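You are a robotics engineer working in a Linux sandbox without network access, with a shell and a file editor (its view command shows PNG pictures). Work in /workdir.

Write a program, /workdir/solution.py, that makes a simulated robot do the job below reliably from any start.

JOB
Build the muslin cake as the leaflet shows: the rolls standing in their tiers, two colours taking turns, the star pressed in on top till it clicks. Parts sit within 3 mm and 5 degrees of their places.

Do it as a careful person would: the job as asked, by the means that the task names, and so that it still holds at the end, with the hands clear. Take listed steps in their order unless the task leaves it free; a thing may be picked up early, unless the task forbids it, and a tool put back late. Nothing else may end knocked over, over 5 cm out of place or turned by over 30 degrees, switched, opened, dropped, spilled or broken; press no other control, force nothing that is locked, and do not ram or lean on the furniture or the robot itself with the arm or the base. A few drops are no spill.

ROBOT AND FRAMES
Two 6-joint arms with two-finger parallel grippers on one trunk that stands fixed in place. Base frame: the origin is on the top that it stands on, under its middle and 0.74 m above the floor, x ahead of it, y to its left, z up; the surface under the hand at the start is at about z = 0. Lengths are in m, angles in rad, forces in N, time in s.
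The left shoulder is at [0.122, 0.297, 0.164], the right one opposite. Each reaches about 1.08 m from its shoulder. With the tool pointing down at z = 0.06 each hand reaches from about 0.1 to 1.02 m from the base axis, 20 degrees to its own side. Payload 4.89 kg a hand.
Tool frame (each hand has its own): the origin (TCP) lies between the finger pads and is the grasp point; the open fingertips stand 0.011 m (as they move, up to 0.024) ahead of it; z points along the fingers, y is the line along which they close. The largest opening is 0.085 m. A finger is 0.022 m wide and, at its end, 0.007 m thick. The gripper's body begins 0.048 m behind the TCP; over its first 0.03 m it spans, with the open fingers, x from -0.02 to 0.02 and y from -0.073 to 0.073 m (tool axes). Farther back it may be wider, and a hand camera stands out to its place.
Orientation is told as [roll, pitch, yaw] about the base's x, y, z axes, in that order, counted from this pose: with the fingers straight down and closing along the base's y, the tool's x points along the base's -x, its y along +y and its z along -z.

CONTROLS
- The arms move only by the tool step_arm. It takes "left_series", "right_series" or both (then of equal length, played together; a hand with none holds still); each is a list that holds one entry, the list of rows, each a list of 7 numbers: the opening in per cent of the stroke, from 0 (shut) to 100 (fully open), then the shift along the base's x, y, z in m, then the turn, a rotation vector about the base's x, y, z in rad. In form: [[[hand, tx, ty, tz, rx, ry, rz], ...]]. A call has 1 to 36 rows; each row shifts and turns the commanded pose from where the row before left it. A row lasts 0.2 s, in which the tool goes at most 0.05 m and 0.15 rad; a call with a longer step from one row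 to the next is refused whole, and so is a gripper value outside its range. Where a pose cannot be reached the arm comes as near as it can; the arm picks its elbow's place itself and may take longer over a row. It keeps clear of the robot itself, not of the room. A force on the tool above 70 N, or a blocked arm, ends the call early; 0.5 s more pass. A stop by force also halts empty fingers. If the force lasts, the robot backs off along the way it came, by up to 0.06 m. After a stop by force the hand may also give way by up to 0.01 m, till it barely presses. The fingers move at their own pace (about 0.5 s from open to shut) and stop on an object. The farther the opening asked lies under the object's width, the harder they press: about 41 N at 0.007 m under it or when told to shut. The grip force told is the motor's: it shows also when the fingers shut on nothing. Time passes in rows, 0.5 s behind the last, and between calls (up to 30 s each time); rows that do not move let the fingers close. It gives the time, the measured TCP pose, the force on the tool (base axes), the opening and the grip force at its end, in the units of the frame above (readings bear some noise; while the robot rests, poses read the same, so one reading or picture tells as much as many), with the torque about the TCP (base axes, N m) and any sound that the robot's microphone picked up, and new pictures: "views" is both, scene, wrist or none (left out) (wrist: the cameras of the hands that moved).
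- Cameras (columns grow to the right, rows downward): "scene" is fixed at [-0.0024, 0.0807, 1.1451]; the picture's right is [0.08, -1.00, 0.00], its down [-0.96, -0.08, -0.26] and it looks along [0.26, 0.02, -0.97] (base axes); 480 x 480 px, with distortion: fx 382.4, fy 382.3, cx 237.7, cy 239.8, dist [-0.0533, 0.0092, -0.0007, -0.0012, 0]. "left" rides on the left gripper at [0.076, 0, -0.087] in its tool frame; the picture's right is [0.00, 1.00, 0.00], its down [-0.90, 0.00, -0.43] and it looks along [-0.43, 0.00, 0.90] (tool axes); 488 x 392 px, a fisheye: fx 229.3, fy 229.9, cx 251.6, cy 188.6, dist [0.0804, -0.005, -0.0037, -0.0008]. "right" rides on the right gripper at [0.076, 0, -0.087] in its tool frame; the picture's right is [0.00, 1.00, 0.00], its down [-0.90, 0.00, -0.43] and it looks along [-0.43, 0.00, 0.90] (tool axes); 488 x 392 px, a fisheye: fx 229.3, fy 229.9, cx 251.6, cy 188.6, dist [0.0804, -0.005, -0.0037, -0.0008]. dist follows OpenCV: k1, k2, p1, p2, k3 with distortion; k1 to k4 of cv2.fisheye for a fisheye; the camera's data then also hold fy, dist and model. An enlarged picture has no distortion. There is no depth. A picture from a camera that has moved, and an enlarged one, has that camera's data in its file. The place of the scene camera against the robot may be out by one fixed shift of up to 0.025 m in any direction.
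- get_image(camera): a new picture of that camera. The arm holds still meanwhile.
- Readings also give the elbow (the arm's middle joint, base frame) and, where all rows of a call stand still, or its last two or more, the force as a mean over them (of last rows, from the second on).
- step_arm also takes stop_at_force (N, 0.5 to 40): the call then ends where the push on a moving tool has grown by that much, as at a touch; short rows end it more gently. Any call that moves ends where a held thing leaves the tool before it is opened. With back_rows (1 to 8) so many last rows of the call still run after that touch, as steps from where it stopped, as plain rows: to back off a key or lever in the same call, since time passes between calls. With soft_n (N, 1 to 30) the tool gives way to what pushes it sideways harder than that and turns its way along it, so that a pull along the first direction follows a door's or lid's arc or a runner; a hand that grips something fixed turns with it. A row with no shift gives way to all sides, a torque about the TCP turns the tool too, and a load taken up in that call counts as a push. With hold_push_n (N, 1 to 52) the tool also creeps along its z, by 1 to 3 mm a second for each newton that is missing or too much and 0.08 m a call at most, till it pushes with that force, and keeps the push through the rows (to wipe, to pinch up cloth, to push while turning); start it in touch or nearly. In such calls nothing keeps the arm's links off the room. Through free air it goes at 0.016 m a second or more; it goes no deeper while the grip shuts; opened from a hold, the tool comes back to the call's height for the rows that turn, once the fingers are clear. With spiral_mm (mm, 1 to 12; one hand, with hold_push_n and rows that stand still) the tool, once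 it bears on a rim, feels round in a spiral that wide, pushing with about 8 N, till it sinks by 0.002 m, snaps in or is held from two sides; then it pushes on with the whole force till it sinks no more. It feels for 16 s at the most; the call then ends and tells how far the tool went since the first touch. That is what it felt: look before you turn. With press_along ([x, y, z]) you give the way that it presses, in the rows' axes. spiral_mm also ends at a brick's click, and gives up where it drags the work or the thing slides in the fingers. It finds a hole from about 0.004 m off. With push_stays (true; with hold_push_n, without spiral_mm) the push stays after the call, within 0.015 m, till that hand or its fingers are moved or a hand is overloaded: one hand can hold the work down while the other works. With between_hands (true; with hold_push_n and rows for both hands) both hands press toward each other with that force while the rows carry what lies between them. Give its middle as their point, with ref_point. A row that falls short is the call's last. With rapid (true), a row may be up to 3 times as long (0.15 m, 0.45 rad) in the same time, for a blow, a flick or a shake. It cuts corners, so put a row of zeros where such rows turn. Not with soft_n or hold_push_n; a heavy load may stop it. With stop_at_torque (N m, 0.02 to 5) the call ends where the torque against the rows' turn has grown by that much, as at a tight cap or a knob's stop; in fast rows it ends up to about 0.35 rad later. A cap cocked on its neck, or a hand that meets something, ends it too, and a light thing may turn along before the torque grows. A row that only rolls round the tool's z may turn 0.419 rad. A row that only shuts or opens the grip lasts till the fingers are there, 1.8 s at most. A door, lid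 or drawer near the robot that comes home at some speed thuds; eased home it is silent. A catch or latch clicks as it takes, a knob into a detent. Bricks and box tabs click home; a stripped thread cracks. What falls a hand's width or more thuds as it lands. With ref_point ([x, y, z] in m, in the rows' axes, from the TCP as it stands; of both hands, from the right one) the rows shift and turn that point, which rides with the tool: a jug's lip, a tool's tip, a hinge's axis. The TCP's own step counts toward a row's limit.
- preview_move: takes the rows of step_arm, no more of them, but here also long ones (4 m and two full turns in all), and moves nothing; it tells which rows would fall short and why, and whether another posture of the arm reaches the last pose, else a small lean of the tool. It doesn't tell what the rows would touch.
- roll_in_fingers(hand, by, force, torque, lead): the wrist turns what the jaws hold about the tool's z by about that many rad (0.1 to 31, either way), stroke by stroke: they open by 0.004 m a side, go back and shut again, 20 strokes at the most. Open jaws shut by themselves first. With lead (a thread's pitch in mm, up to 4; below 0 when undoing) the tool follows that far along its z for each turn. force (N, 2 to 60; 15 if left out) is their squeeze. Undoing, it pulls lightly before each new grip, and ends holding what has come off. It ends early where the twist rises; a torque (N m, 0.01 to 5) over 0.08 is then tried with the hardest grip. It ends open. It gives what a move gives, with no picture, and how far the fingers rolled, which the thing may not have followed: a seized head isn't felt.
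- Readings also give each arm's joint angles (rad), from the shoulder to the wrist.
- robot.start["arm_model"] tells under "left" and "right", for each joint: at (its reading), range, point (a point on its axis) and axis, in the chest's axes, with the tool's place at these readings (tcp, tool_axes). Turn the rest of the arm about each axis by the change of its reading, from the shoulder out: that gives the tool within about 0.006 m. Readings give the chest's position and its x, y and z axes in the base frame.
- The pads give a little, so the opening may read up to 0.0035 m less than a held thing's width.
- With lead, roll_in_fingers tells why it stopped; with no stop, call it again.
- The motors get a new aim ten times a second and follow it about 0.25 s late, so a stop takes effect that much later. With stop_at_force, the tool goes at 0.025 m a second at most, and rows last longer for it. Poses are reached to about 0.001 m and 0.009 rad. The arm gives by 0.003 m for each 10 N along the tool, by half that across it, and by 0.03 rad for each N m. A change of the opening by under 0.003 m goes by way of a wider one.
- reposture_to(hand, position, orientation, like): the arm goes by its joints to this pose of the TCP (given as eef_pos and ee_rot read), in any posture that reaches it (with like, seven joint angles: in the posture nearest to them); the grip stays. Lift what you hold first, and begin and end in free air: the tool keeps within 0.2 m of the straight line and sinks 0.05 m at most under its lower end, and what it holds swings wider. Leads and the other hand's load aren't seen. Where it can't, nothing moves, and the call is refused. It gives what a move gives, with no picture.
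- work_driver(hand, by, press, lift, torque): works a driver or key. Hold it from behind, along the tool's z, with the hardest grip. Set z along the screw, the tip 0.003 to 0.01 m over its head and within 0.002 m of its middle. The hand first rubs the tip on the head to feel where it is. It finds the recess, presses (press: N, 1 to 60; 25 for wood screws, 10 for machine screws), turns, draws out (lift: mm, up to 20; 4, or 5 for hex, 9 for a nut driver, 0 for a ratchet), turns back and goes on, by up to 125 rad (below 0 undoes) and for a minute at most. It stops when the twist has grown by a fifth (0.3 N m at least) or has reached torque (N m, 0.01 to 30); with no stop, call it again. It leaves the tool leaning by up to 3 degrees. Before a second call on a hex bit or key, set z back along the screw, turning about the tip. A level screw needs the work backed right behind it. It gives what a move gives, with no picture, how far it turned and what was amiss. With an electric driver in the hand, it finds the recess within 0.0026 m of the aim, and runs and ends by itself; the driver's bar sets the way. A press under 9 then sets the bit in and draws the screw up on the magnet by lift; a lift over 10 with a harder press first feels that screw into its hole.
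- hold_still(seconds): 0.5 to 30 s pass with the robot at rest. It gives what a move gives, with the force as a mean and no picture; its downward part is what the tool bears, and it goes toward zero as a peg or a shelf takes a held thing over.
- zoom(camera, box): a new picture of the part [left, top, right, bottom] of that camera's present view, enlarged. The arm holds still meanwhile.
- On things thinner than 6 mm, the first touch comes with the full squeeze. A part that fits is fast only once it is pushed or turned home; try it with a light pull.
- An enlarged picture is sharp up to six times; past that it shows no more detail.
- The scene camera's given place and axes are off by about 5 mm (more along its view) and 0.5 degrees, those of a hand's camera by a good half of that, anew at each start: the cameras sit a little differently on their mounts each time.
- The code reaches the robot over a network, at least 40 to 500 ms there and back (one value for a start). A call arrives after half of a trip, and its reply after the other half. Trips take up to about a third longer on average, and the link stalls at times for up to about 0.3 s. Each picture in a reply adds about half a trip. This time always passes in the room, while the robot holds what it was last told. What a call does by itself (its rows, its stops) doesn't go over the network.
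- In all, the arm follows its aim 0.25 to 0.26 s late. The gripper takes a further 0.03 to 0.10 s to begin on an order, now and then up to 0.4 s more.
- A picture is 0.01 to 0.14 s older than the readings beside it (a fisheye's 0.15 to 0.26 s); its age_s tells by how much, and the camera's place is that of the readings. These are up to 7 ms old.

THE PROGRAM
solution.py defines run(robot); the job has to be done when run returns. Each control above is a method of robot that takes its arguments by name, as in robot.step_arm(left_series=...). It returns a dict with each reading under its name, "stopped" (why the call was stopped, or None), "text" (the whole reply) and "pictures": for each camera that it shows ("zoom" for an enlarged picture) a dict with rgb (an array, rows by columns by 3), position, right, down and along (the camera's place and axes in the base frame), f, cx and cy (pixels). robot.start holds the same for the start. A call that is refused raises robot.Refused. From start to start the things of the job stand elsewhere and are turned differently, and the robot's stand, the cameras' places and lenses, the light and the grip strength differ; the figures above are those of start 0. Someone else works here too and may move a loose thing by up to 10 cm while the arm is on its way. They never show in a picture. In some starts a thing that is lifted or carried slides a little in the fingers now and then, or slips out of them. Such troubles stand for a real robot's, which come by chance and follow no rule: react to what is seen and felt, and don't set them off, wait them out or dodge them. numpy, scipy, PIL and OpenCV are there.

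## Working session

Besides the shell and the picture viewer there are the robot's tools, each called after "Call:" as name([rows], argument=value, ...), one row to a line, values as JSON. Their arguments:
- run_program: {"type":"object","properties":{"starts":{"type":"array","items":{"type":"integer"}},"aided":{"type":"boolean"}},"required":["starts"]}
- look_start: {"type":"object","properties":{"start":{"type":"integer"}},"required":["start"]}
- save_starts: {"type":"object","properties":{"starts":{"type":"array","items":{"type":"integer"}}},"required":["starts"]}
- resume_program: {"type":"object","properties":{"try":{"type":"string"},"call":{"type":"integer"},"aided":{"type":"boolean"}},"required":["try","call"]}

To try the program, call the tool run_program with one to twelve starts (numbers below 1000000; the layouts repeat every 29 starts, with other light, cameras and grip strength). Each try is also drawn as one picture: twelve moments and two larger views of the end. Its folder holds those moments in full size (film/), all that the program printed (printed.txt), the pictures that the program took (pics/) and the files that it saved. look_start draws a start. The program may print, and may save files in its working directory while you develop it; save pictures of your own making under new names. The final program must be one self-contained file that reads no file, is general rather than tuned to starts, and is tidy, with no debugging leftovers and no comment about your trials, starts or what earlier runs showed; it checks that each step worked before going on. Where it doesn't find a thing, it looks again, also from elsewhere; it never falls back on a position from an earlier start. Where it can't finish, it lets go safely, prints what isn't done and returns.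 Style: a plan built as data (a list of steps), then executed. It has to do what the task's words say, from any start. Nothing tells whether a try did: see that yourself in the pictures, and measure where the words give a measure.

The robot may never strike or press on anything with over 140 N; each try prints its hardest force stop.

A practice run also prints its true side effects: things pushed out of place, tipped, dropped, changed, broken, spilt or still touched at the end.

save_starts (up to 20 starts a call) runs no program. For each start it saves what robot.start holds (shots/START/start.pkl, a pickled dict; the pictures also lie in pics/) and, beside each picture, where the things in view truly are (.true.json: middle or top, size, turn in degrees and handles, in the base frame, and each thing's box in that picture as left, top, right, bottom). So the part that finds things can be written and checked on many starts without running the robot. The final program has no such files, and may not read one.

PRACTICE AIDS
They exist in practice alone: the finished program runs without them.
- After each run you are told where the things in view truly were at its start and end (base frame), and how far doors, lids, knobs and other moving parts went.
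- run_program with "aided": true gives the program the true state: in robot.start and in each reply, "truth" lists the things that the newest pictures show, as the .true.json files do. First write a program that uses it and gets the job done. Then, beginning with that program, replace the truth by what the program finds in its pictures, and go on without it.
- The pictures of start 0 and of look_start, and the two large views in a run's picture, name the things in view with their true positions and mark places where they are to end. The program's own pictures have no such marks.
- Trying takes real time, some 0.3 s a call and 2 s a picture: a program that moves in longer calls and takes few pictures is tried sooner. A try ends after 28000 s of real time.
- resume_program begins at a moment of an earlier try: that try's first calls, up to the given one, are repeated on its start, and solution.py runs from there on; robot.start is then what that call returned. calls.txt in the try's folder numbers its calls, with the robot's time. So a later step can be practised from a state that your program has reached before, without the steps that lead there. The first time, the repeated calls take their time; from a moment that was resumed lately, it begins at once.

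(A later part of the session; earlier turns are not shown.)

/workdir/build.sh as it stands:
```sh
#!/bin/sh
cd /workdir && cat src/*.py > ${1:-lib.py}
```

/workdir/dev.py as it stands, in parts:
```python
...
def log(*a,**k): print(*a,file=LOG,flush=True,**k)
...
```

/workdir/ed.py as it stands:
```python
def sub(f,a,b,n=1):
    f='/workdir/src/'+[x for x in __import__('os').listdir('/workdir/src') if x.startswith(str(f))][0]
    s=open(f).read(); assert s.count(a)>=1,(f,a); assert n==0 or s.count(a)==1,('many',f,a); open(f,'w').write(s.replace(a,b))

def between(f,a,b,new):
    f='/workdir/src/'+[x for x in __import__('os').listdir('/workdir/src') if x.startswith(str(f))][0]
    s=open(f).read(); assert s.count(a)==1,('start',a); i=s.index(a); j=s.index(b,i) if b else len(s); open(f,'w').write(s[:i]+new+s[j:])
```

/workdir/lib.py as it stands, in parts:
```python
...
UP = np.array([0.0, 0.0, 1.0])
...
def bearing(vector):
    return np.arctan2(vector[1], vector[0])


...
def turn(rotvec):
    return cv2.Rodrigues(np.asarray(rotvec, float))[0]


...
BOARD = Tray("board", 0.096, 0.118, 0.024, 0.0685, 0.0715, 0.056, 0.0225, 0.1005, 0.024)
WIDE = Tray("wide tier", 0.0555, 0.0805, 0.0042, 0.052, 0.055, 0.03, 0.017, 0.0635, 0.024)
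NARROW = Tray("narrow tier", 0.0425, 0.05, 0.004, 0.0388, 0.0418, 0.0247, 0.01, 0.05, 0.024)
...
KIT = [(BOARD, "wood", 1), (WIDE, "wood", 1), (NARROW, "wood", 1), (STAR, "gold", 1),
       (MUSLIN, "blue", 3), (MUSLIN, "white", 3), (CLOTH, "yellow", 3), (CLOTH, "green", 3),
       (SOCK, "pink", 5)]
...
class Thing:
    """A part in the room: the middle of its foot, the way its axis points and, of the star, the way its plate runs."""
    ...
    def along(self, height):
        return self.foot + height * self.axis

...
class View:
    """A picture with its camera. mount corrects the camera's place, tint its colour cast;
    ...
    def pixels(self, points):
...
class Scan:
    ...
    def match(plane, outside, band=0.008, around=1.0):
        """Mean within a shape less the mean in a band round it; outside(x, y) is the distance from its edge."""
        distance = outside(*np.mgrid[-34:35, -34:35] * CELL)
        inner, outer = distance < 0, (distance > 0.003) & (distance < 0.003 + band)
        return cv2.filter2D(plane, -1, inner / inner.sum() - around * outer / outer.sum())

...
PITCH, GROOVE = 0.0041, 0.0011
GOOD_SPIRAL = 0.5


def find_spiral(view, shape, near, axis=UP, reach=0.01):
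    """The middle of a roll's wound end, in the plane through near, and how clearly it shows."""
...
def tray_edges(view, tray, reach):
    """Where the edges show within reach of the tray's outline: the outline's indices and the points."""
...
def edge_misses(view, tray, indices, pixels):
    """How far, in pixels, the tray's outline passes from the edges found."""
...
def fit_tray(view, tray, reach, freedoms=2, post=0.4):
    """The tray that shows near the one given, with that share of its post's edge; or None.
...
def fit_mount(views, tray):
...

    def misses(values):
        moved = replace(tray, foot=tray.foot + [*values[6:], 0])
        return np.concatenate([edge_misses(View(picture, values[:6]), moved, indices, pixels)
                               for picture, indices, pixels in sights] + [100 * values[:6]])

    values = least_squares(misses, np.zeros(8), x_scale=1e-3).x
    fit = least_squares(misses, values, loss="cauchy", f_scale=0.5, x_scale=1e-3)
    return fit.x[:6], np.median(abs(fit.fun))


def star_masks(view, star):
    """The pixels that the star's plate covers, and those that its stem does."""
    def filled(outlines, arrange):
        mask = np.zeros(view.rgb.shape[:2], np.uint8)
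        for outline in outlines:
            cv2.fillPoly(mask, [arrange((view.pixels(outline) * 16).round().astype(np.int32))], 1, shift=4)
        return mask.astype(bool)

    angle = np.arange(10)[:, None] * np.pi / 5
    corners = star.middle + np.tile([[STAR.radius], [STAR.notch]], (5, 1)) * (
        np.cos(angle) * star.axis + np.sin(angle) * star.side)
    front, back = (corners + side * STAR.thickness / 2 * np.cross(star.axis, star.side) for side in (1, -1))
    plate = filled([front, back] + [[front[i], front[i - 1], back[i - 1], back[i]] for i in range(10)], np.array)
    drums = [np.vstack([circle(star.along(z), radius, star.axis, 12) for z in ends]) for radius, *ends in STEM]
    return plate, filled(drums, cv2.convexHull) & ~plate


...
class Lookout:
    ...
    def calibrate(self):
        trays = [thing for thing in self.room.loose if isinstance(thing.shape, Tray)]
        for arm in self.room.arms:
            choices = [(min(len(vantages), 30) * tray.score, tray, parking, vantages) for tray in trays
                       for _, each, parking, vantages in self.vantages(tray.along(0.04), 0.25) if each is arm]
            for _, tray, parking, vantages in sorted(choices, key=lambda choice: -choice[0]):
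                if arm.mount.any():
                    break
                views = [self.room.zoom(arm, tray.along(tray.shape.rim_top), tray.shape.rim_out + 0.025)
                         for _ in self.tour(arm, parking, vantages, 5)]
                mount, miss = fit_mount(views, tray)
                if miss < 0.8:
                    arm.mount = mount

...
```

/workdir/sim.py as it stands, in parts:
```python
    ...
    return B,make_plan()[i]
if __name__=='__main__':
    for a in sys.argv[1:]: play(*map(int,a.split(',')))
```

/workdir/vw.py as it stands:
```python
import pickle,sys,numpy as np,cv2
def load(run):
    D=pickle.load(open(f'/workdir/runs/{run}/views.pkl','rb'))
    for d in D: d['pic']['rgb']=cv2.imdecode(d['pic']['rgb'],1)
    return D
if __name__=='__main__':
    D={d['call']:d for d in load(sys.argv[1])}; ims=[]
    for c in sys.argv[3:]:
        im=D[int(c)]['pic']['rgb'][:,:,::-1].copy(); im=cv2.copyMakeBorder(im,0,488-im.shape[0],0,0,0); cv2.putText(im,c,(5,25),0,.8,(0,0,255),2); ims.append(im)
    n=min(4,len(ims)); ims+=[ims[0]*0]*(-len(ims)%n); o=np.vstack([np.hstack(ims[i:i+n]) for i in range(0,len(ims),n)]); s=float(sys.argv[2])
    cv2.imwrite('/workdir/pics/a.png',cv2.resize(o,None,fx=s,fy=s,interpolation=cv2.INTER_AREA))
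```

```bash
cd /workdir && grep -H "fit_mount" runs/01[5-9]*/log.txt runs/02*/log.txt | sed -E 's/runs.//; s/.log.txt: *fit_mount//; s/ax.*->//' | cut -c1-130; grep -n -B3 "cake is not where" runs/023_start3/log.txt | cut -c1-170 | head -24
```

```text
015_start0 <board [187.5, 92.5, 0.0]  ([-2.2, -0.5, -4.7, 1.8, -2.5, -5.3], 0.4991084464157126) 2.2s 
015_start0 <board [187.5, 92.5, 0.0]  ([-1.0, 1.0, -1.5, 5.0, -0.3, -6.0], 0.45453315104033165) 1.2s 
015_start1 <wide tier [450.0, 725.0, 0.0]  ([-3.1, -1.4, 4.3, -1.8, -4.2, 5.5], 0.3568190875016156) 2.4s 
015_start1 <narrow tier [435.0, 285.0, 0.0]  ([-0.9, 0.2, 5.7, 3.1, -1.9, 1.2], 1.044339348500648) 1.6s 
015_start1 <board [407.5, 485.0, 0.0]  ([-0.8, -0.8, 5.9, 1.6, -2.6, 9.2], 0.24952752193773708) 0.8s 
015_start10 <wide tier [465.0, 322.5, 0.0]  ([0.6, 2.5, 3.3, -1.2, 2.6, -1.4], 0.39173609559682526) 2.0s 
015_start10 <board [227.5, 77.5, 0.0]  ([1.5, 4.7, -8.7, -0.5, -0.4, -0.6], 0.35882275840535977) 1.2s 
015_start16 <narrow tier [482.5, -162.5, 0.0]  ([-0.7, 0.8, -3.1, -1.5, -4.1, -9.9], 0.664040711609605) 2.3s 
015_start16 <narrow tier [482.5, -162.5, 0.0]  ([-0.0, -3.3, 3.0, -2.8, -4.7, -14.1], 0.8303633611585296) 1.4s 
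015_start16 <board [177.5, -185.0, 0.0]  ([-0.8, -3.3, 2.9, -4.1, -4.2, 1.6], 0.36691663618829534) 1.2s 
015_start19 <wide tier [445.0, 325.0, 0.0]  ([2.1, 0.5, -4.6, -3.7, -0.3, 4.2], 0.3846249111526498) 1.8s 
015_start19 <board [322.5, 105.0, 0.0]  ([0.7, -2.6, -3.1, -1.2, 7.1, -0.5], 0.48745734126687235) 1.5s 
015_start8 <board [252.5, 5.0, 0.0]  ([-2.6, -1.4, 0.8, -1.5, 4.5, -5.2], 0.34708856555223516) 2.1s 
015_start8 <board [252.5, 5.0, 0.0]  ([-0.8, 1.1, -2.6, -1.7, -2.9, -4.3], 0.44025796046282883) 95.2s 
016_start0 <board [187.5, 92.5, 0.0]  ([-3.0, -0.1, -4.2, 3.2, 1.9, -4.9], 0.5131123070207267) 1.8s 
016_start0 <board [187.5, 92.5, 0.0]  ([-1.1, 2.1, -1.4, 8.9, -1.7, 2.8], 0.4750122324735646) 1.4s 
016_start16 <narrow tier [482.5, -162.5, 0.0]  ([-0.5, 0.7, -3.3, -2.4, -5.3, -10.3], 0.6318175276694316) 1.5s 
016_start16 <narrow tier [482.5, -162.5, 0.0]  ([-1.9, -2.3, 3.4, -0.5, 1.6, -10.4], 0.8806374906146641) 1.6s 
016_start16 <board [177.5, -185.0, 0.0]  ([-0.6, -4.1, 2.6, -7.7, -5.4, -0.4], 0.5459602353145308) 1.6s 
016_start2 <board [317.5, -27.5, 0.0]  ([0.1, 2.8, -0.3, -1.4, 4.8, 6.6], 0.39108663194132837) 2.2s 
016_start2 <board [317.5, -27.5, 0.0]  ([-0.3, -0.5, -1.0, 1.6, -3.9, 2.2], 0.39628148202876357) 1.2s 
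016_start8 <board [252.5, 5.0, 0.0]  ([-2.4, -1.2, 1.0, -1.1, 2.9, -3.6], 0.32613379661668546) 1.8s 
016_start8 <board [252.5, 5.0, 0.0]  ([-1.2, 0.7, -2.7, -2.4, -2.0, -3.4], 0.362796720545391) 1.2s 
017_start10 <wide tier [465.0, 322.5, 0.0]  ([0.7, 2.8, 3.1, -0.2, 0.3, 6.2], 0.312113667314343) 1.4s 
017_start10 <board [227.5, 77.5, 0.0]  ([2.1, 5.2, -8.8, 0.4, -7.3, 17.1], 0.5112935519500912) 2.0s 
017_start3 <board [322.5, 70.0, 0.0]  ([0.5, -5.7, 5.7, 4.1, 5.9, -2.0], 0.40063977082781893) 1.6s 
017_start3 <board [322.5, 70.0, 0.0]  ([1.3, -0.5, -3.5, 6.7, 1.6, -4.3], 0.40955494211029997) 1.4s 
017_start5 <board [175.0, -102.5, 0.0]  ([-1.0, -1.4, 2.7, 2.2, 1.7, 0.1], 0.31776188072857264) 2.4s 
017_start5 <board [175.0, -102.5, 0.0]  ([-2.5, 1.2, -3.4, 4.5, -0.5, 1.0], 0.5152605773053551) 2.2s 
017_start6 <wide tier [345.0, 285.0, 0.0]  ([-0.4, 0.3, 0.7, 0.1, 1.9, 6.2], 0.35308426068405296) 1.2s 
017_start6 <board [327.5, 100.0, 0.0]  ([-0.4, -3.3, 1.9, 3.0, -0.7, -2.5], 0.4284165664372808) 1.4s 
017_start7 <wide tier [485.0, 217.5, 0.0]  ([-1.4, -1.5, 3.5, 0.5, 0.9, 1.8], 0.315798697344433) 2.2s 
017_start7 <wide tier [485.0, 217.5, 0.0]  ([-0.1, -2.4, 1.4, 2.0, 0.8, 2.0], 0.5539218187532488) 1.4s 
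017_start9 <wide tier [457.5, 612.5, 0.0]  ([1.1, -1.1, 2.8, -1.3, -2.6, 1.8], 0.349712778953269) 1.4s 
017_start9 <narrow tier [290.0, 172.5, 0.0]  ([-2.4, 3.4, 1.1, 6.5, -1.7, 2.0], 0.6131010492420478) 1.2s 
023_start11 <wide tier [360.0, 225.0, 0.0]  ([-1.7, 1.1, 3.8, 1.6, 7.2, -10.9], 0.42330118938142314) 1.1s 
023_start11 <wide tier [360.0, 225.0, 0.0]  ([-4.2, -4.4, -1.8, 3.0, 8.7, -13.7], 0.5285374796017454) 1.0s 
023_start15 <board [320.0, -27.5, 0.0]  ([1.0, -0.0, 0.2, -0.5, -2.3, 7.2], 0.3263303767451915) 0.8s 
023_start15 <board [320.0, -27.5, 0.0]  ([-1.0, -1.3, -1.5, 0.0, 0.4, 1.5], 0.38727457285063577) 1.2s 
023_start17 <board [322.5, -30.0, 0.0]  ([1.6, 0.7, -4.9, 5.6, 2.9, 5.2], 0.20731495418836565) 1.1s 
023_start17 <board [322.5, -30.0, 0.0]  ([1.8, -0.4, 0.7, 0.1, 6.3, -2.7], 0.4454666394068443) 1.1s 
023_start18 <board [317.5, 607.5, 0.0]  ([0.6, -0.2, 4.4, -0.2, -1.1, 1.8], 0.6287573410635541) 1.3s 
023_start18 <narrow tier [465.0, 430.0, 0.0]  ([-0.2, -0.2, 1.7, -0.7, 0.0, 1.6], 0.5063105547829472) 1.0s 
023_start3 <board [322.5, 70.0, 0.0]  ([1.2, -5.1, 5.8, 5.4, 3.4, -1.9], 0.3856315263136617) 1.2s 
023_start3 <narrow tier [192.5, -245.0, 0.0]  ([5.0, -1.9, -3.3, 5.3, -7.3, -38.5], 0.5427457694853424) 1.4s 
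023_start9 <wide tier [457.5, 612.5, 0.0]  ([1.2, -1.6, 2.8, -3.1, -2.5, 2.4], 0.2757835403490776) 0.7s 
023_start9 <narrow tier [290.0, 172.5, 0.0]  ([-2.1, 2.5, 0.8, 3.4, -3.1, 4.3], 0.7541434670401675) 1.3s 
211-    mv 157 r 12 P([377.2, 102.3, 227.6],0.48,-0.01) err [0.2, -0.5, 0.6] [0, 1, 5] F [0.4, -0.2, -0.6] w 43.5 G38   
212-    pic 158 right zoom
213-  fit_tray <board [320.0, 72.5, 0.0] ax[0.0, 0.0] s1.06> -> None 0.1s 
214:!! SETBACK ('the cake is not where it was', array([0.32  , 0.0725, 0.    ]))
--
227-    mv 177 r 14 P([377.1, 96.7, 227.6],0.48,-0.01) err [0.1, -0.8, 2.2] [1, 0, 0] F [-0.7, 0.0, 0.5] w 43.5 G37   
228-    pic 178 right zoom
229-  fit_tray <board [320.0, 66.9, 0.0] ax[0.0, 0.0] s1.06> -> None 0.1s 
230:!! SETBACK ('the cake is not where it was', array([0.31995642, 0.06693075, 0.        ]))
--
258-    mv 213 r 12 P([376.6, 96.7, 226.7],0.48,0.00) err [-0.1, -0.5, 0.1] [-3, -4, -2] F [0.5, 0.3, 0.2] w 43.4 G38   
259-    pic 214 right zoom
260-  fit_tray <board [319.8, 67.2, 0.0] ax[0.0, 0.0] s1.06> -> None 0.1s 
261:!! SETBACK ('the cake is not where it was', array([0.31984955, 0.06715528, 0.        ]))
--
289-    mv 249 r 12 P([377.3, 96.7, 228.3],0.48,-0.00) err [0.1, -0.7, -0.7] [-4, -1, -2] F [0.2, 0.7, -0.5] w 43.2 G38   
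290-    pic 250 right zoom
291-  fit_tray <board [320.3, 67.0, 0.0] ax[0.0, 0.0] s1.06> -> None 0.1s 
292:!! SETBACK ('the cake is not where it was', array([0.32029948, 0.06697669, 0.        ]))
--
399-    mv 392 r 12 P([377.4, 97.1, 226.3],0.48,-0.00) err [2.2, -1.0, -0.5] [0, 1, -2] F [0.0, -0.9, -1.1] w 43.2 G38   
400-    pic 393 right zoom
401-  fit_tray <board [320.3, 67.4, 0.0] ax[0.0, 0.0] s1.06> -> None 0.1s 
402:!! SETBACK ('the cake is not where it was', array([0.32031268, 0.06740909, 0.        ]))
```

```bash
cd /workdir && cat > t_a.py <<'E'
import vw
from lib import *
D={d['call']:d for d in vw.load('023_start3')}; ims=[]
B=Thing(BOARD,'wood',np.array([.32,.07,0]),UP)
for c in (158,178):
    d=D[c]
    for m in (d['mount'],np.array([1.3, -0.5, -3.5, 6.7, 1.6, -4.3])/1e3,np.zeros(6)):
        v=View(d['pic'],m,d['tint'],d['robot']); f=fit_tray(v,B,.008); g=fit_tray(v,B,.012,post=0); h=fit_tray(v,B,.012,5,post=0)
        print(c,*[x and (np.round(x.foot*1e3,1),np.round(x.axis[:2]*1e3),round(x.score,2)) for x in (f,g,h)])
E
python3 t_a.py; grep -n -B14 "fit_tray <narrow tier .192.5" runs/023_start3/log.txt | head -16 | cut -c1-130; grep -n -B17 "fit_mount <board" runs/023_start3/log.txt | head -16 | cut -c1-130
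```

```text
158 None (array([321.4,  68. ,   0. ]), array([0., 0.]), np.float64(0.77)) (array([322. ,  67. ,  -0.8]), array([-16.,  22.]), np.float64(1.0))
158 (array([320.7,  70.3,   0. ]), array([0., 0.]), np.float64(1.0)) (array([320.7,  70.3,   0. ]), array([0., 0.]), np.float64(1.0)) (array([ 3.209e+02,  7.010e+01, -1.000e-01]), array([-4.,  3.]), np.float64(1.0))
158 (array([323.8,  71.1,   0. ]), array([0., 0.]), np.float64(0.7)) (array([323.8,  71.1,   0. ]), array([0., 0.]), np.float64(0.7)) (array([325.1,  70.9,  -3. ]), array([-10.,  -0.]), np.float64(1.0))
178 None (array([320. ,  67.8,   0. ]), array([0., 0.]), np.float64(0.78)) (array([3.207e+02, 6.700e+01, 2.000e-01]), array([-16.,  20.]), np.float64(1.0))
178 (array([319.5,  70.2,   0. ]), array([0., 0.]), np.float64(1.0)) (array([319.5,  70.2,   0. ]), array([0., 0.]), np.float64(1.0)) (array([319.8,  70.1,   1. ]), array([-4.,  1.]), np.float64(1.0))
178 (array([323.1,  70.7,   0. ]), array([0., 0.]), np.float64(0.84)) (array([323.1,  70.7,   0. ]), array([0., 0.]), np.float64(0.83)) (array([324. ,  70.9,  -1.9]), array([-9., -2.]), np.float64(1.0))
78-  fit_tray <board [322.5, 70.0, 0.0] ax[0.0, 0.0] s0.89> -> <board [322.1, 62.2, 2.9] ax[0.0, 0.3] s1.00> 0.2s 
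79-  fit_tray <board [322.5, 70.0, 0.0] ax[0.0, 0.0] s0.89> -> <board [320.7, 62.4, 2.8] ax[-0.4, 0.6] s0.51> 0.2s 
80-  fit_mount <board [322.5, 70.0, 0.0] ax[0.0, 0.0] s0.89> -> ([1.2, -5.1, 5.8, 5.4, 3.4, -1.9], 0.3856315263136617) 1.2s 
81-    mv 97 l 33 P([181.9, 843.7, 420.0],1.60,-0.00) err [-2.2, 1.7, 0.0] [0, 2, -7] F [-0.2, 0.9, -0.9] w 85.1    
82-    mv 99 r 28 P([207.9, -271.7, 193.2],5.24,0.10) err [1.4, 1.7, -1.5] [0, 2, -2] F [-0.2, 0.6, -0.9] w 85.1    
83-    pic 100 right zoom
84-    mv 102 r 29 P([212.9, -256.8, 194.5],2.62,-0.25) err [0.2, 1.7, 0.0] [0, 4, -1] F [0.9, -0.4, 0.3] w 85.1    
85-    pic 103 right zoom
86-    mv 105 r 14 P([86.6, -183.9, 137.3],2.62,0.80) err [-0.4, 0.8, 0.8] [-1, 3, -1] F [0.2, 0.4, 0.1] w 85.1    
87-    pic 106 right zoom
88-    mv 108 r 23 P([253.6, -139.1, 137.3],1.05,0.80) err [-0.3, 0.8, 0.4] [0, 0, 4] F [-0.1, 0.5, 1.0] w 85.1    
89-    pic 109 right zoom
90-    mv 111 r 10 P([314.8, -245.0, 137.3],0.00,0.80) err [0.0, 1.6, 0.3] [1, -1, 2] F [-0.7, 0.0, 0.5] w 85.1    
91-    pic 112 right zoom
92:  fit_tray <narrow tier [192.5, -245.0, 0.0] ax[0.0, 0.0] s0.90> -> <narrow tier [192.2, -253.9, -2.3] ax[-0.5, 0.7] s0.98> 0.2
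93:  fit_tray <narrow tier [192.5, -245.0, 0.0] ax[0.0, 0.0] s0.90> -> <narrow tier [189.6, -246.9, -1.1] ax[0.1, 0.0] s1.00> 0.2s
63-    pic 78 right wide
64-    mv 80 r 33 P([181.9, -843.7, 420.0],-1.60,0.00) err [0.0, 1.1, 0.5] [0, 2, 3] F [-0.3, -0.6, -0.2] w 85.1    
65-    mv 82 l 19 P([349.2, 85.4, 193.2],0.52,0.10) err [0.3, 1.1, 0.3] [1, 4, -2] F [-0.3, 0.2, 0.1] w 85.1    
66-    pic 83 left zoom
67-    mv 85 l 26 P([342.9, 81.8, 194.5],-2.62,-0.25) err [-1.5, -0.2, 0.5] [0, 0, -4] F [1.1, 0.0, 0.1] w 85.1    
68-    pic 86 left zoom
69-    mv 88 l 14 P([216.6, 8.9, 137.3],3.67,0.80) err [-1.3, 0.1, 1.2] [-1, -3, -4] F [0.8, 0.5, 0.6] w 85.1    
70-    pic 89 left zoom
71-    mv 91 l 13 P([383.6, -35.9, 137.3],-1.05,0.80) err [-2.7, -0.3, 0.7] [-3, 1, -2] F [0.2, 0.0, -0.5] w 85.1    
72-    pic 92 left zoom
73-    mv 94 l 14 P([310.7, 90.4, 194.5],-1.05,-0.25) err [-1.8, 0.3, -0.1] [1, -3, 1] F [-0.4, 0.0, 1.0] w 85.1    
74-    pic 95 left zoom
75-  fit_tray <board [322.5, 70.0, 0.0] ax[0.0, 0.0] s0.89> -> <board [325.1, 70.1, 7.7] ax[-0.6, 0.1] s1.00> 0.1s 
76-  fit_tray <board [322.5, 70.0, 0.0] ax[0.0, 0.0] s0.89> -> <board [317.7, 71.0, 8.5] ax[0.2, 0.1] s1.00> 0.2s 
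77-  fit_tray <board [322.5, 70.0, 0.0] ax[0.0, 0.0] s0.89> -> <board [311.2, 67.4, 2.9] ax[0.0, -0.0] s0.97> 0.1s 
78-  fit_tray <board [322.5, 70.0, 0.0] ax[0.0, 0.0] s0.89> -> <board [322.1, 62.2, 2.9] ax[0.0, 0.3] s1.00> 0.2s 
```

```bash
cd /workdir && cat > t_cal0.py <<'E'
import vw,re,glob,pickle
from lib import *
SH={s.name:s for s in (BOARD,WIDE,NARROW)}
out=[]
for run in sorted(glob.glob('runs/01[5-7]_*')+glob.glob('runs/023_*')):
    run=run[5:]
    try: D={d['call']:d for d in vw.load(run)}
    except Exception as e: print(run,'none'); continue
    pics=[]; cal=[]; ev=[]; mounts={}
    for l in open(f'runs/{run}/log.txt'):
        m=re.match(r'\s+pic (\d+)',l)
        if m: pics.append(int(m[1])); fresh=True
        m=re.match(r'\s+fit_mount <(.*?) (\[.*?\]).*-> \((\[.*?\]), (.*?)\)',l)
        if m:
            arm=D[pics[-1]]['arm']; g=[D[c] for c in pics[-5:] if D[c]['arm']==arm and D[c]['pic'].get('model')!='fisheye']
            cal.append(dict(arm=arm,shape=m[1],foot=np.array(eval(m[2]))/1e3,views=g,old=np.array(eval(m[3]))/1e3,miss=float(m[4])))
        m=re.match(r'\s+fit_tray <(.*?) (\[.*?\]).*-> <.*? (\[.*?\])',l)
        if m and fresh and D[pics[-1]]['mount'].any():
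            d=D[pics[-1]]
            if d['load'] and d['load'][0]!=m[1]: ev.append(dict(arm=d['arm'],shape=m[1],foot=np.array(eval(m[3]))/1e3,d=d))
        if m: fresh=False
    for d in [x for c in cal for x in c['views']]+[e['d'] for e in ev]:
        d['truth']=None
        if d['pic']['rgb'].ndim==3: d['pic']['rgb']=cv2.imencode('.png',d['pic']['rgb'])[1]
    out.append((run,cal,ev)); print(run,[(c['arm'],c['shape'],len(c['views'])) for c in cal],Counter(e['arm'] for e in ev))
pickle.dump(out,open('/tmp/cal.pkl','wb'))
E
python3 t_cal0.py
```

```text
015_start0 none
015_start1 [('left', 'wide tier', 5), ('right', 'narrow tier', 5), ('right', 'board', 5)] Counter({'left': 20})
015_start10 none
015_start16 [('left', 'narrow tier', 5), ('right', 'narrow tier', 5), ('right', 'board', 5)] Counter({'right': 11, 'left': 5})
015_start19 [('left', 'wide tier', 5), ('right', 'board', 5)] Counter({'left': 17, 'right': 3})
015_start8 [('left', 'board', 5), ('right', 'board', 5)] Counter({'left': 7, 'right': 4})
016_start0 [('left', 'board', 5), ('right', 'board', 5)] Counter({'left': 18, 'right': 2})
016_start16 [('left', 'narrow tier', 5), ('right', 'narrow tier', 5), ('right', 'board', 5)] Counter({'right': 19, 'left': 1})
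016_start2 [('left', 'board', 5), ('right', 'board', 5)] Counter({'left': 14, 'right': 6})
016_start8 [('left', 'board', 5), ('right', 'board', 5)] Counter({'right': 17, 'left': 3})
017_start10 [('left', 'wide tier', 5), ('right', 'board', 5)] Counter({'left': 11, 'right': 9})
017_start3 [('left', 'board', 5), ('right', 'board', 5)] Counter({'left': 18, 'right': 1})
017_start5 [('left', 'board', 5), ('right', 'board', 5)] Counter({'left': 13, 'right': 7})
017_start6 [('left', 'wide tier', 5), ('right', 'board', 5)] Counter({'left': 14, 'right': 6})
017_start7 [('left', 'wide tier', 5), ('right', 'wide tier', 5)] Counter({'left': 17, 'right': 3})
017_start9 [('left', 'wide tier', 5), ('right', 'narrow tier', 5)] Counter({'left': 3})
023_start11 [('left', 'wide tier', 5), ('right', 'wide tier', 5)] Counter({'left': 17, 'right': 3})
023_start15 [('left', 'board', 5), ('right', 'board', 5)] Counter({'left': 15, 'right': 5})
023_start17 [('left', 'board', 5), ('right', 'board', 5)] Counter({'left': 14, 'right': 6})
023_start18 [('left', 'board', 5), ('right', 'narrow tier', 5)] Counter({'left': 20})
023_start3 [('left', 'board', 5), ('right', 'narrow tier', 5)] Counter({'right': 4})
023_start9 [('left', 'wide tier', 5), ('right', 'narrow tier', 5)] Counter({'left': 20})
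```

```bash
cd /workdir && cat > t_cal.py <<'E'
import pickle,sys
from lib import *
SH={s.name:s for s in (BOARD,WIDE,NARROW)}
def pic(d): return dict(d['pic'],rgb=cv2.imdecode(d['pic']['rgb'],1))
def sights_of(views,tray):
    out=[]
    for view in views:
        f=fit_tray(view,tray,.018,5)
        if f:
            i,p=tray_edges(view,f,.001); out.append((dict(view.picture,rgb=None),i,view.pixels(p),f))
    return out
try: S=pickle.load(open('/tmp/cal2.pkl','rb'))
except Exception:
    S=[]
    for run,cal,ev in pickle.load(open('/tmp/cal.pkl','rb')):
        for c in cal:
            tray=Thing(SH[c['shape']],'wood',c['foot'],UP)
            s=sights_of([View(pic(d),d['mount'],d['tint'],d['robot']) for d in c['views']],tray); E=[]
            for e in ev:
                if e['arm']==c['arm']:
                    d=e['d']; parts=[Thing({x.name:x for x,_,_ in KIT}[n],col,f,a) for n,col,f,a in d['parts']]
                    t=Thing(SH[e['shape']],'wood',e['foot'],UP)
                    E+=[(x,t,d['axes']) for x in sights_of([View(pic(d),d['mount'],d['tint'],d['robot'],parts)],t)]
            S.append((run,c['arm'],tray,c['old'],s,E))
    pickle.dump(S,open('/tmp/cal2.pkl','wb'))
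def fit(s,tray,wp,wr,wz=None):
    def misses(v):
        t=replace(tray,foot=tray.foot+v[6:])
        return np.concatenate([edge_misses(View(p,v[:6]),t,i,px) for p,i,px,_ in s])
    W=np.array([wp]*3+[wr]*3+[0,0,wz or 1e6])
    v=least_squares(lambda v:np.r_[misses(v),W*v],np.zeros(9),x_scale=1e-3).x
    v=least_squares(lambda v:np.r_[np.arctan(misses(v)),W*v],v,x_scale=1e-3).x
    return v[:6],np.median(abs(misses(v))),v[8]
def judge(m,E):
    R=[];P=[]
    for (p,i,px,f),t,A in E:
        v=View(p,m)
        def ch(b): return replace(t,foot=t.foot+b[:3],axis=turn([b[3],b[4],0])@UP)
        b=least_squares(lambda b:edge_misses(v,ch(b),i,px),np.zeros(5),x_scale=1e-3).x
        c=least_squares(lambda b:edge_misses(v,ch(np.r_[b,0,0,0]),i,px),np.zeros(2),x_scale=1e-3).x
        R.append([*(ch(b).axis@A)[:2]*1e3,b[2]*1e3]); P.append([*(t.foot[:2]+c)*1e3,bearing(-A[:,0])])
    P=np.array(P); z=P[:,0]+1j*P[:,1]; k=np.linalg.lstsq(np.c_[np.ones(len(z)),np.exp(1j*P[:,2])],z,rcond=None)[0][1]
    return np.r_[np.median(R,0),k.real,k.imag]
if __name__=='__main__':
    V=[eval(a) for a in sys.argv[1:]]; T=[[] for _ in range(len(V)+1)]
    for run,arm,tray,old,s,E in S:
        if len(E)<4: continue
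        o=[]
        for k,var in enumerate([None]+V):
            m=old if var is None else fit(s,tray,*var)[0]
            j=judge(m,E); T[k].append(j); o.append(' '.join('%4.1f'%x for x in j))
        print(run[:3],run[9:].ljust(2),arm[0],tray.shape.name[:4],len(s),'%2d'%len(E),*o,sep=' | ')
    for t in T: print(np.round(np.sqrt((np.array(t)**2).mean(0)),2),np.round(np.mean(t,0),2))
E
time python3 t_cal.py '(1000,600)' '(1000,600,3000)' '(2000,2000,4000)'
```

```text
015 | 1  | l | wide | 5 | 20 |  2.6  2.0 -0.5 -0.2 -0.1 |  2.2  2.8 -0.5 -0.2 -0.2 |  2.0  2.8 -0.3 -0.3 -0.1 |  1.2  1.8 -0.2 -0.3 -0.3
015 | 16 | l | narr | 5 |  5 | -1.5  3.6  0.1  0.1 -0.2 | -1.8  0.7 -0.0  0.2 -0.0 |  0.8  2.4 -1.1  0.3  0.0 | -1.7 -2.7 -1.1  0.3  0.1
015 | 16 | r | narr | 5 | 11 |  3.7  7.0  0.2 -0.3 -0.6 |  1.9  0.6  0.3 -0.2 -0.4 |  3.7  2.5 -1.0  0.1 -0.4 |  1.5 -1.8 -0.8  0.1 -0.4
015 | 16 | r | boar | 5 | 11 |  5.1 -0.3  0.3 -0.1 -0.0 |  4.1 -1.2  0.4 -0.1 -0.1 |  4.7 -1.8 -0.1  0.1 -0.1 |  2.3 -2.6  0.1  0.1 -0.2
015 | 19 | l | wide | 5 | 17 |  0.4 -0.8 -0.1  0.5  0.0 | -0.5 -0.5 -0.1  0.5 -0.1 | -0.1 -0.8 -0.3  0.6 -0.1 | -2.2  0.1 -0.3  0.7 -0.2
015 | 8  | l | boar | 5 |  7 |  1.6 -1.8  0.5 -0.1  0.1 |  1.1 -1.1  0.5 -0.1  0.2 |  1.7 -1.2  0.2  0.0  0.2 |  0.7 -0.3  0.3 -0.0  0.4
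015 | 8  | r | boar | 5 |  4 | -0.6  0.3  0.3  0.2  0.4 | -1.0 -0.5  0.2  0.2  0.5 | -0.0 -0.8 -0.6  0.3  0.3 | -1.4 -2.9 -0.6  0.3  0.5
016 | 0  | l | boar | 5 | 18 | -0.2 -2.5  0.3  0.3  0.2 |  0.4 -2.0  0.3  0.3  0.3 |  0.5 -1.9  0.2  0.3  0.3 |  2.0 -2.3  0.0  0.3  0.4
016 | 16 | r | narr | 5 | 19 | -0.8 -0.6  0.3  0.5 -0.8 | -2.0 -0.5  0.5  0.5 -0.4 |  2.3  1.3 -0.8  0.4 -0.4 | -0.4 -2.4 -0.6  0.4 -0.4
016 | 16 | r | boar | 5 | 19 |  6.5  1.4  0.4  0.1 -0.1 |  2.6 -0.1  0.5  0.2 -0.0 |  1.9 -1.7 -0.5  0.4 -0.1 | -0.3 -2.8 -0.2  0.4 -0.3
016 | 2  | l | boar | 5 | 14 | -0.9 -2.1  0.4  0.1  0.2 | -0.6 -0.3  0.4  0.2  0.1 | -0.1  0.0  0.2  0.2  0.1 | -1.0  3.4  0.2  0.2 -0.0
016 | 2  | r | boar | 5 |  6 | -2.1 -1.0 -0.3 -0.0  0.1 | -2.1 -1.7 -0.2 -0.0  0.0 | -2.2 -1.9 -0.7  0.1  0.0 | -1.4 -2.8 -0.8  0.0 -0.1
016 | 8  | r | boar | 5 | 17 |  0.9 -0.8  0.5 -0.2 -0.1 |  0.5 -1.4  0.5 -0.1 -0.1 |  1.9 -1.4 -0.3  0.0 -0.2 |  0.0 -3.0 -0.2  0.0 -0.1
017 | 10 | l | wide | 5 | 11 | -1.4 -0.9  0.3  0.1  0.1 | -1.5  0.3  0.3  0.1  0.0 | -1.9  0.5  0.1  0.2  0.0 | -1.3  1.6  0.1  0.2 -0.1
017 | 10 | r | boar | 5 |  9 | -2.2  2.1  0.0  0.1  0.4 | -2.6  1.7  0.0  0.1 -0.4 |  0.8  1.2 -1.6  0.1 -0.3 | -0.4  2.5 -1.8  0.2 -0.5
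017 | 3  | l | boar | 5 | 18 | -1.0 -0.7  0.1  0.0 -0.2 | -1.1  0.5  0.2 -0.1 -0.1 | -1.4  0.5  0.1 -0.0 -0.1 |  0.9  2.5  0.3 -0.1 -0.1
017 | 5  | l | boar | 5 | 13 | -1.5 -1.1  0.5  0.2  0.2 | -1.4 -0.8  0.5  0.3  0.2 | -1.6 -0.9  0.0  0.4  0.2 | -0.5  0.0  0.0  0.4  0.2
017 | 5  | r | boar | 5 |  7 |  1.6  1.6  0.1  0.5  0.1 |  2.9  2.2 -0.0  0.4  0.2 |  2.7  0.8 -0.8  0.6  0.1 |  4.5  1.8 -0.9  0.6  0.0
017 | 6  | l | wide | 5 | 14 | -0.0 -1.4  0.5 -0.0  0.4 |  0.1 -0.3  0.4 -0.0  0.2 |  1.2 -0.5 -0.1  0.0  0.1 |  0.5  2.0 -0.0  0.0  0.1
017 | 6  | r | boar | 5 |  6 | -2.9 -1.0 -0.3 -0.1 -0.1 | -2.8 -1.4 -0.4 -0.2 -0.1 | -3.1 -1.9 -1.1 -0.1 -0.1 | -1.5 -2.4 -1.1 -0.1 -0.1
017 | 7  | l | wide | 5 | 17 | -0.7  1.4 -0.3 -0.1 -0.1 | -0.9  2.0 -0.3 -0.0 -0.1 | -0.7  2.0 -0.4 -0.0 -0.0 | -0.5  2.9 -0.3 -0.0 -0.0
023 | 11 | l | wide | 5 | 17 | -1.5  0.6  0.2  0.1 -0.6 | -0.5  1.5  0.0  0.1 -0.2 | -0.0  1.8 -0.3  0.1 -0.2 |  0.1  2.3 -0.2  0.1  0.1
023 | 15 | l | boar | 5 | 15 |  3.1 -3.3  0.5  0.1 -0.1 |  2.8 -2.8  0.4  0.2 -0.2 |  2.8 -2.6  0.1  0.3 -0.1 |  2.7 -2.4  0.1  0.3 -0.3
023 | 15 | r | boar | 5 |  5 | -0.4 -3.6  0.4  0.4  0.1 | -0.0 -3.5  0.2  0.4  0.0 |  1.1 -3.7 -0.6  0.5  0.0 |  0.1 -2.9 -0.6  0.5  0.0
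023 | 17 | l | boar | 5 | 14 | -1.4  0.5  0.5  0.3  0.1 | -0.8  1.3  0.5  0.3  0.1 | -0.8  1.2  0.2  0.4  0.1 |  1.9  3.7  0.1  0.4 -0.0
023 | 17 | r | boar | 5 |  6 |  2.9 -0.9  0.4  0.4  0.1 |  2.7 -1.0  0.4  0.5  0.2 |  3.0 -1.4 -0.3  0.6  0.2 |  2.9  1.4 -0.3  0.6  0.3
023 | 18 | l | boar | 5 | 20 |  5.9  3.7  0.2  0.2 -0.6 |  5.8  3.6  0.3  0.2 -0.6 |  4.8  2.9 -0.4  0.5 -0.6 |  5.6  3.3 -0.2  0.5 -0.7
023 | 3  | r | narr | 5 |  4 | 293.4 20.3 -0.0 15.2 10.3 | 293.7  6.6 -0.4 19.9 19.4 | 294.5  5.6 -2.3 22.6 21.6 | 296.6  6.9 -2.2 22.5 21.2
023 | 9  | l | wide | 5 | 20 |  1.4 -0.8 -0.2  0.1  0.1 |  0.9 -0.7 -0.2  0.1  0.1 |  1.2 -0.6 -0.3  0.1  0.1 | -0.8 -1.7 -0.1  0.2 -0.0
[54.54  4.35  0.34  2.84  1.93] [10.69  0.72  0.18  0.65  0.32]
[54.58  2.01  0.35  3.7   3.61] [10.42  0.14  0.17  0.81  0.64]
[54.73  2.02  0.72  4.2   4.02] [11.02  0.09 -0.44  0.99  0.71]
[55.11  2.69  0.7   4.19  3.94] [10.69  0.12 -0.39  0.99  0.67]
real	2m44.934s
user	3m18.516s
sys	0m4.954s
```

```bash
cd /workdir && cat > t_a.py <<'E'
from t_cal import *
for run,arm,tray,old,s,E in sorted(S,key=lambda x:(int(x[0][9:]),x[1])):
    m,miss,_=fit(s,tray,1000,600); print(run[:3],run[9:].ljust(2),arm[0],tray.shape.name[:4],len(s),np.round(m*1e3,1),round(miss,2))
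E
python3 t_a.py
```

```text
016 0  l boar 5 [-2.7 -0.3 -4.2  2.7  0.1 -2.3] 0.52
016 0  r boar 5 [-1.2  1.5 -1.4  6.6 -0.4  0.1] 0.53
015 1  l wide 5 [-3.  -1.3  4.3 -1.4 -3.6  2.3] 0.37
015 1  r narr 5 [-1.  -0.1  5.6  1.9 -1.  -0.1] 1.06
015 1  r boar 4 [-0.2 -0.8  5.8  1.3 -3.3  2.3] 0.26
016 2  l boar 5 [ 0.4  2.8 -0.3 -1.7  3.9  4.4] 0.41
016 2  r boar 5 [-0.5 -0.5 -1.1  1.6 -2.7  1.2] 0.41
017 3  l boar 5 [ 0.9 -5.7  5.6  4.2  4.2 -1. ] 0.44
023 3  l boar 5 [ 1.3 -5.2  5.8  5.2  2.7 -0.8] 0.41
017 3  r boar 5 [ 1.4 -0.7 -3.5  6.   0.9 -1.8] 0.42
023 3  r narr 5 [ 1.  -2.  -3.2  4.6  1.5 -4. ] 0.89
017 5  l boar 5 [-0.9 -1.4  2.7  2.1  1.3  0.3] 0.33
017 5  r boar 5 [-2.4  0.8 -3.5  3.2 -1.   0.6] 0.52
017 6  l wide 5 [-0.3  0.3  0.8 -0.   2.   3.4] 0.37
017 6  r boar 5 [-0.5 -3.4  1.9  2.9 -0.7 -1.5] 0.45
017 7  l wide 5 [-1.2 -1.4  3.5  0.7  0.6  1.1] 0.32
017 7  r wide 5 [ 0.  -2.5  1.5  1.9  0.7  0.9] 0.59
015 8  l boar 5 [-2.3 -1.3  0.8 -1.1  2.6 -2.8] 0.36
016 8  l boar 5 [-2.3 -1.2  1.  -1.1  2.1 -2. ] 0.33
015 8  r boar 5 [-0.9  1.1 -2.5 -1.3 -2.7 -3. ] 0.46
016 8  r boar 5 [-1.3  0.8 -2.6 -1.9 -1.9 -2.4] 0.37
017 9  l wide 5 [ 1.  -1.1  2.8 -1.3 -2.1  1. ] 0.35
023 9  l wide 5 [ 1.2 -1.5  2.8 -2.7 -2.1  1.2] 0.28
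017 9  r narr 5 [-2.4  2.3  1.1  2.4 -1.2  0.5] 0.63
023 9  r narr 5 [-2.4  1.8  0.7  0.5 -1.2  0.8] 0.82
017 10 l wide 5 [ 0.9  2.8  3.1 -0.2  0.4  3.1] 0.34
017 10 r boar 5 [ 1.   5.3 -8.8  0.8 -0.3  3.4] 0.64
023 11 l wide 5 [-1.   0.8  3.8  0.5  2.7 -3.4] 0.5
023 11 r wide 5 [-3.2 -4.6 -1.7  2.1  2.7 -3.6] 0.63
023 15 l boar 5 [ 1.   0.1  0.3 -0.2 -1.6  4.3] 0.34
023 15 r boar 5 [-1.  -1.4 -1.4 -0.4  0.6  0.8] 0.41
015 16 l narr 5 [-1.2  0.8 -2.9 -1.2 -3.6 -4.1] 0.71
016 16 l narr 5 [-1.   0.7 -2.9 -1.8 -4.4 -4.5] 0.68
015 16 r narr 5 [-1.  -2.9  3.1 -1.  -2.7 -3.6] 0.87
015 16 r boar 5 [-1.1 -3.1  2.9 -3.1 -3.1  1.5] 0.38
016 16 r narr 5 [-1.3 -2.   3.4  0.7 -2.2 -2.5] 0.87
016 16 r boar 5 [-0.8 -3.2  2.8 -3.8 -4.3  0.6] 0.56
023 17 l boar 5 [ 1.7  0.6 -4.9  5.1  2.8  3.7] 0.21
023 17 r boar 5 [ 1.9 -0.3  0.7  0.3  5.3 -0.4] 0.48
023 18 l boar 5 [ 0.5 -0.1  4.3 -0.1 -0.7  1.2] 0.64
023 18 r narr 5 [-0.2 -0.2  1.8 -0.6  0.2  0.4] 0.52
015 19 l wide 5 [ 2.   0.7 -4.5 -2.8  0.4  2.2] 0.41
015 19 r boar 5 [ 1.2 -2.5 -3.1 -0.6  5.1 -0.1] 0.53
```

```bash
cd /workdir && python3 - <<'E'
from ed import *
between(40,'''    def misses(values):
        moved = replace''','def star_masks','''    def misses(values):
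        moved = replace(tray, foot=tray.foot + [*values[6:], 0])
        return np.concatenate([edge_misses(View(picture, values[:6]), moved, indices, pixels)
                               for picture, indices, pixels in sights])

    values = np.zeros(8)
    for soften in (np.array, np.arctan):
        values = least_squares(lambda at: np.r_[soften(misses(at)), at[:6] / MOUNT_PLAY], values, x_scale=1e-3).x
    return values[:6], np.median(abs(misses(values)))


''')
sub(40,'''GOOD_SPIRAL = 0.5
''','''GOOD_SPIRAL = 0.5
# The shift and turn of a camera on its mount that weigh as much as one edge point missed by a pixel.
MOUNT_PLAY = np.repeat([0.001, 0.0017], 3)
''')
sub(70,'''            choices = [(min(len(vantages), 30) * tray.score, tray, parking, vantages) for tray in trays
                       for _, each, parking, vantages in self.vantages(tray.along(0.04), 0.25) if each is arm]
''','''            choices = [(min(len(vantages), 30) * tray.score * np.sqrt(tray.shape.radius), tray, parking, vantages)
                       for tray in trays
                       for _, each, parking, vantages in self.vantages(tray.along(0.04), 0.25) if each is arm]
''')
sub(70,'if miss < 0.8:','if miss < 1.1:')
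E
./build.sh; for s in 9 11 15 17 18; do echo "--- $s"; grep -A12 "SETBACK" runs/023_start$s/log.txt | grep -v "^    mv\|^    pic" | cut -c1-170 | head -40; tail -1 runs/023_start$s/log.txt; done; python3 t_ring2.py 023_start9 023_start11 023_start15 023_start17 023_start18; cat t_ring2.py
```

```text
--- 9
!! SETBACK ('the blue muslin is not where it was', array([0.175 , 0.58  , 0.0375]))
end cpu 114 wall 1225 maxrss MB 561
--- 11
end cpu 96 wall 1054 maxrss MB 562
--- 15
!! SETBACK ('the right arm was stopped: stopped in row 33 (right hand): the held thing left the tool; the commanded pose is now the measured one', array([ 0.391 , -0.2651
!! SETBACK ('the yellow face cloth slipped out of the fingers', array([ 0.37539149, -0.28441597,  0.2352538 ]))
  choose -> (<yellow face cloth [392.9, -286.9, 0.0] ax[0.0, 0.0] s0.87>, M(10.9,right,park[181.7, 843.6, 420.0],P([392.9, -290.9, 59.0],4.71,0.00),(4.65, 0.004))) 0.7s 
end cpu 93 wall 1026 maxrss MB 563
--- 17
!! SETBACK ('the yellow face cloth is not where it was', array([0.6175, 0.2125, 0.029 ]))
--
!! SETBACK ('the yellow face cloth is not where it was', array([ 0.0425, -0.2475,  0.029 ]))
  choose -> (<yellow face cloth [42.5, -195.0, 0.0] ax[0.0, 0.0] s0.87>, M(11.9,left,park[181.7, -843.8, 420.0],P([42.5, -199.0, 59.0],4.71,0.00),(4.65, 0.004))) 0.4s 
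end cpu 147 wall 1466 maxrss MB 564
--- 18
!! SETBACK ('the yellow face cloth slipped out of the fingers', array([0.2720131 , 0.106368  , 0.06499363]))
  choose -> (<yellow face cloth [272.0, 103.9, 0.0] ax[0.0, 0.0] s0.86>, M(11.2,left,park[181.7, -843.9, 420.0],P([272.0, 99.9, 59.0],4.71,0.00),(4.65, 0.004))) 0.5s 
end cpu 87 wall 1044 maxrss MB 562
023_start9 muslin rad [ 0.2  0.4 -0.7 -0.1 -0.1  nan] tan [ 1.2  0.8 -0.3 -0.6 -1.   nan] dev 1.2
023_start9  cloth rad [-0.3 -0.1 -0.7 -1.   0.   0. ] tan [ 1.5 -0.1 -0.6 -0.9 -0.5 -0.9] dev 1.8
023_start9 sock   rad [-0.9 -0.7  0.  -0.6 -0.2] tan [ 1.6  1.   0.1  0.4 -0.2] dev 1.4
023_start11 muslin rad [-0.7 -0.8 -0.3  0.2  0.1  nan] tan [ 0.3  0.   0.8 -0.6 -0.5  nan] dev 0.8
023_start11  cloth rad [-0.2 -0.6  0.4  0.4 -0.8 -0.8] tan [-0.1  0.1  0.2 -0.5 -1.1 -2.3] dev 1.8
023_start11 sock   rad [ 0.3 -0.1 -0.3  0.4 -0.9] tan [ 0.6  0.4 -0.5 -2.9  0.7] dev 2.6
023_start15 muslin rad [-0.7 -0.8 -0.5 -0.9  0.8  nan] tan [ 1.3  0.8 -0.7  1.2 -0.9  nan] dev 1.5
023_start15  cloth rad [-0.6 -0.1  0.2  0.6 -0.2 -1.3] tan [ 0.9  0.9  0.4 -0.6 -1.6 -0.3] dev 1.5
023_start15 sock   rad [-0.8  0.  -0.3 -0.5  0.5] tan [ 0.9  0.9  0.3 -0.7 -0.5] dev 1.0
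023_start17 muslin rad [-0.5  nan  nan -0.2  0.2 -0.3] tan [ 0.8  nan  nan -1.1 -1.7 -0.4] dev 1.5
023_start17  cloth rad [-0.5 -1.1 -0.2 -0.1 -0.4 -0.6] tan [ 1.5  0.6  0.8  0.5 -0.7 -0.3] dev 1.2
023_start17 sock   rad [-1.1  0.6  0.1  0.4 -0.4] tan [ 1.7  0.1 -1.5 -1.7 -0. ] dev 2.2
023_start18 muslin rad [-0.1  0.4 -0.3  0.1 -0.6  nan] tan [ 0.7 -0.3 -0.6 -1.2 -1.4  nan] dev 1.3
023_start18  cloth rad [ 0.5 -0.5  0.3  0.9  0.9 -0.9] tan [ 0.4 -0.5  0.6 -0.5 -0.7 -0.2] dev 1.0
023_start18 sock   rad [ 0.4 -0.3 -0.1 -0.4 -0.4] tan [ 0.8  0.8 -1.   0.3 -1.3] dev 1.3
import vw,sys,re
from lib import *
# ring deviations (radial, tangential mm) measured in the view taken of the cake before the next tier / star
for run in sys.argv[1:]:
    D={d['call']:d for d in vw.load(run)}; L=open(f'runs/{run}/log.txt').read()
    m=re.search(r'^phase (\S+)',L,re.M); ph=float(m.group(1)) if m else 0
    for tier,nxt in zip(TIERS,('put the wide','put the narrow','press the star')):
        if '== '+nxt not in L: continue
        t=L[L.index('== '+nxt):]; t=t[:t.index('\n==')] if '\n==' in t else t
        m=re.findall(r'pic (\d+) \w+ zoom\n  fit_tray <%s .*?-> <[a-z ]+ (\[.*?\])'%tier.tray.name,t)
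        if not m: continue
        d=D[int(m[-1][0])]; c=np.array(eval(m[-1][1]))/1e3; v=View(d['pic'],d['mount'],d['tint'],d['robot']); q=[];S=[]
        for i in range(tier.count):
            a=ph+i*2*np.pi/tier.count; r=Thing(tier.roll,'',c+tier.tray.floor*UP+tier.ring*heading(a),UP)
            p,s=find_spiral(v,tier.roll,r.along(tier.roll.height-GROOVE),UP,.006); q.append(complex(*(p-c)[:2])*np.exp(-1j*a)*1e3-tier.ring*1e3); S.append(s)
        q=np.array(q); ok=np.array(S)>.5
        if ok.any(): print(run,tier.roll.name[-6:].ljust(6),'rad',np.round(np.where(ok,q.real,np.nan),1),'tan',np.round(np.where(ok,q.imag,np.nan),1),'dev %.1f'%abs(q-1j*q.imag[ok].mean())[ok].max())
```

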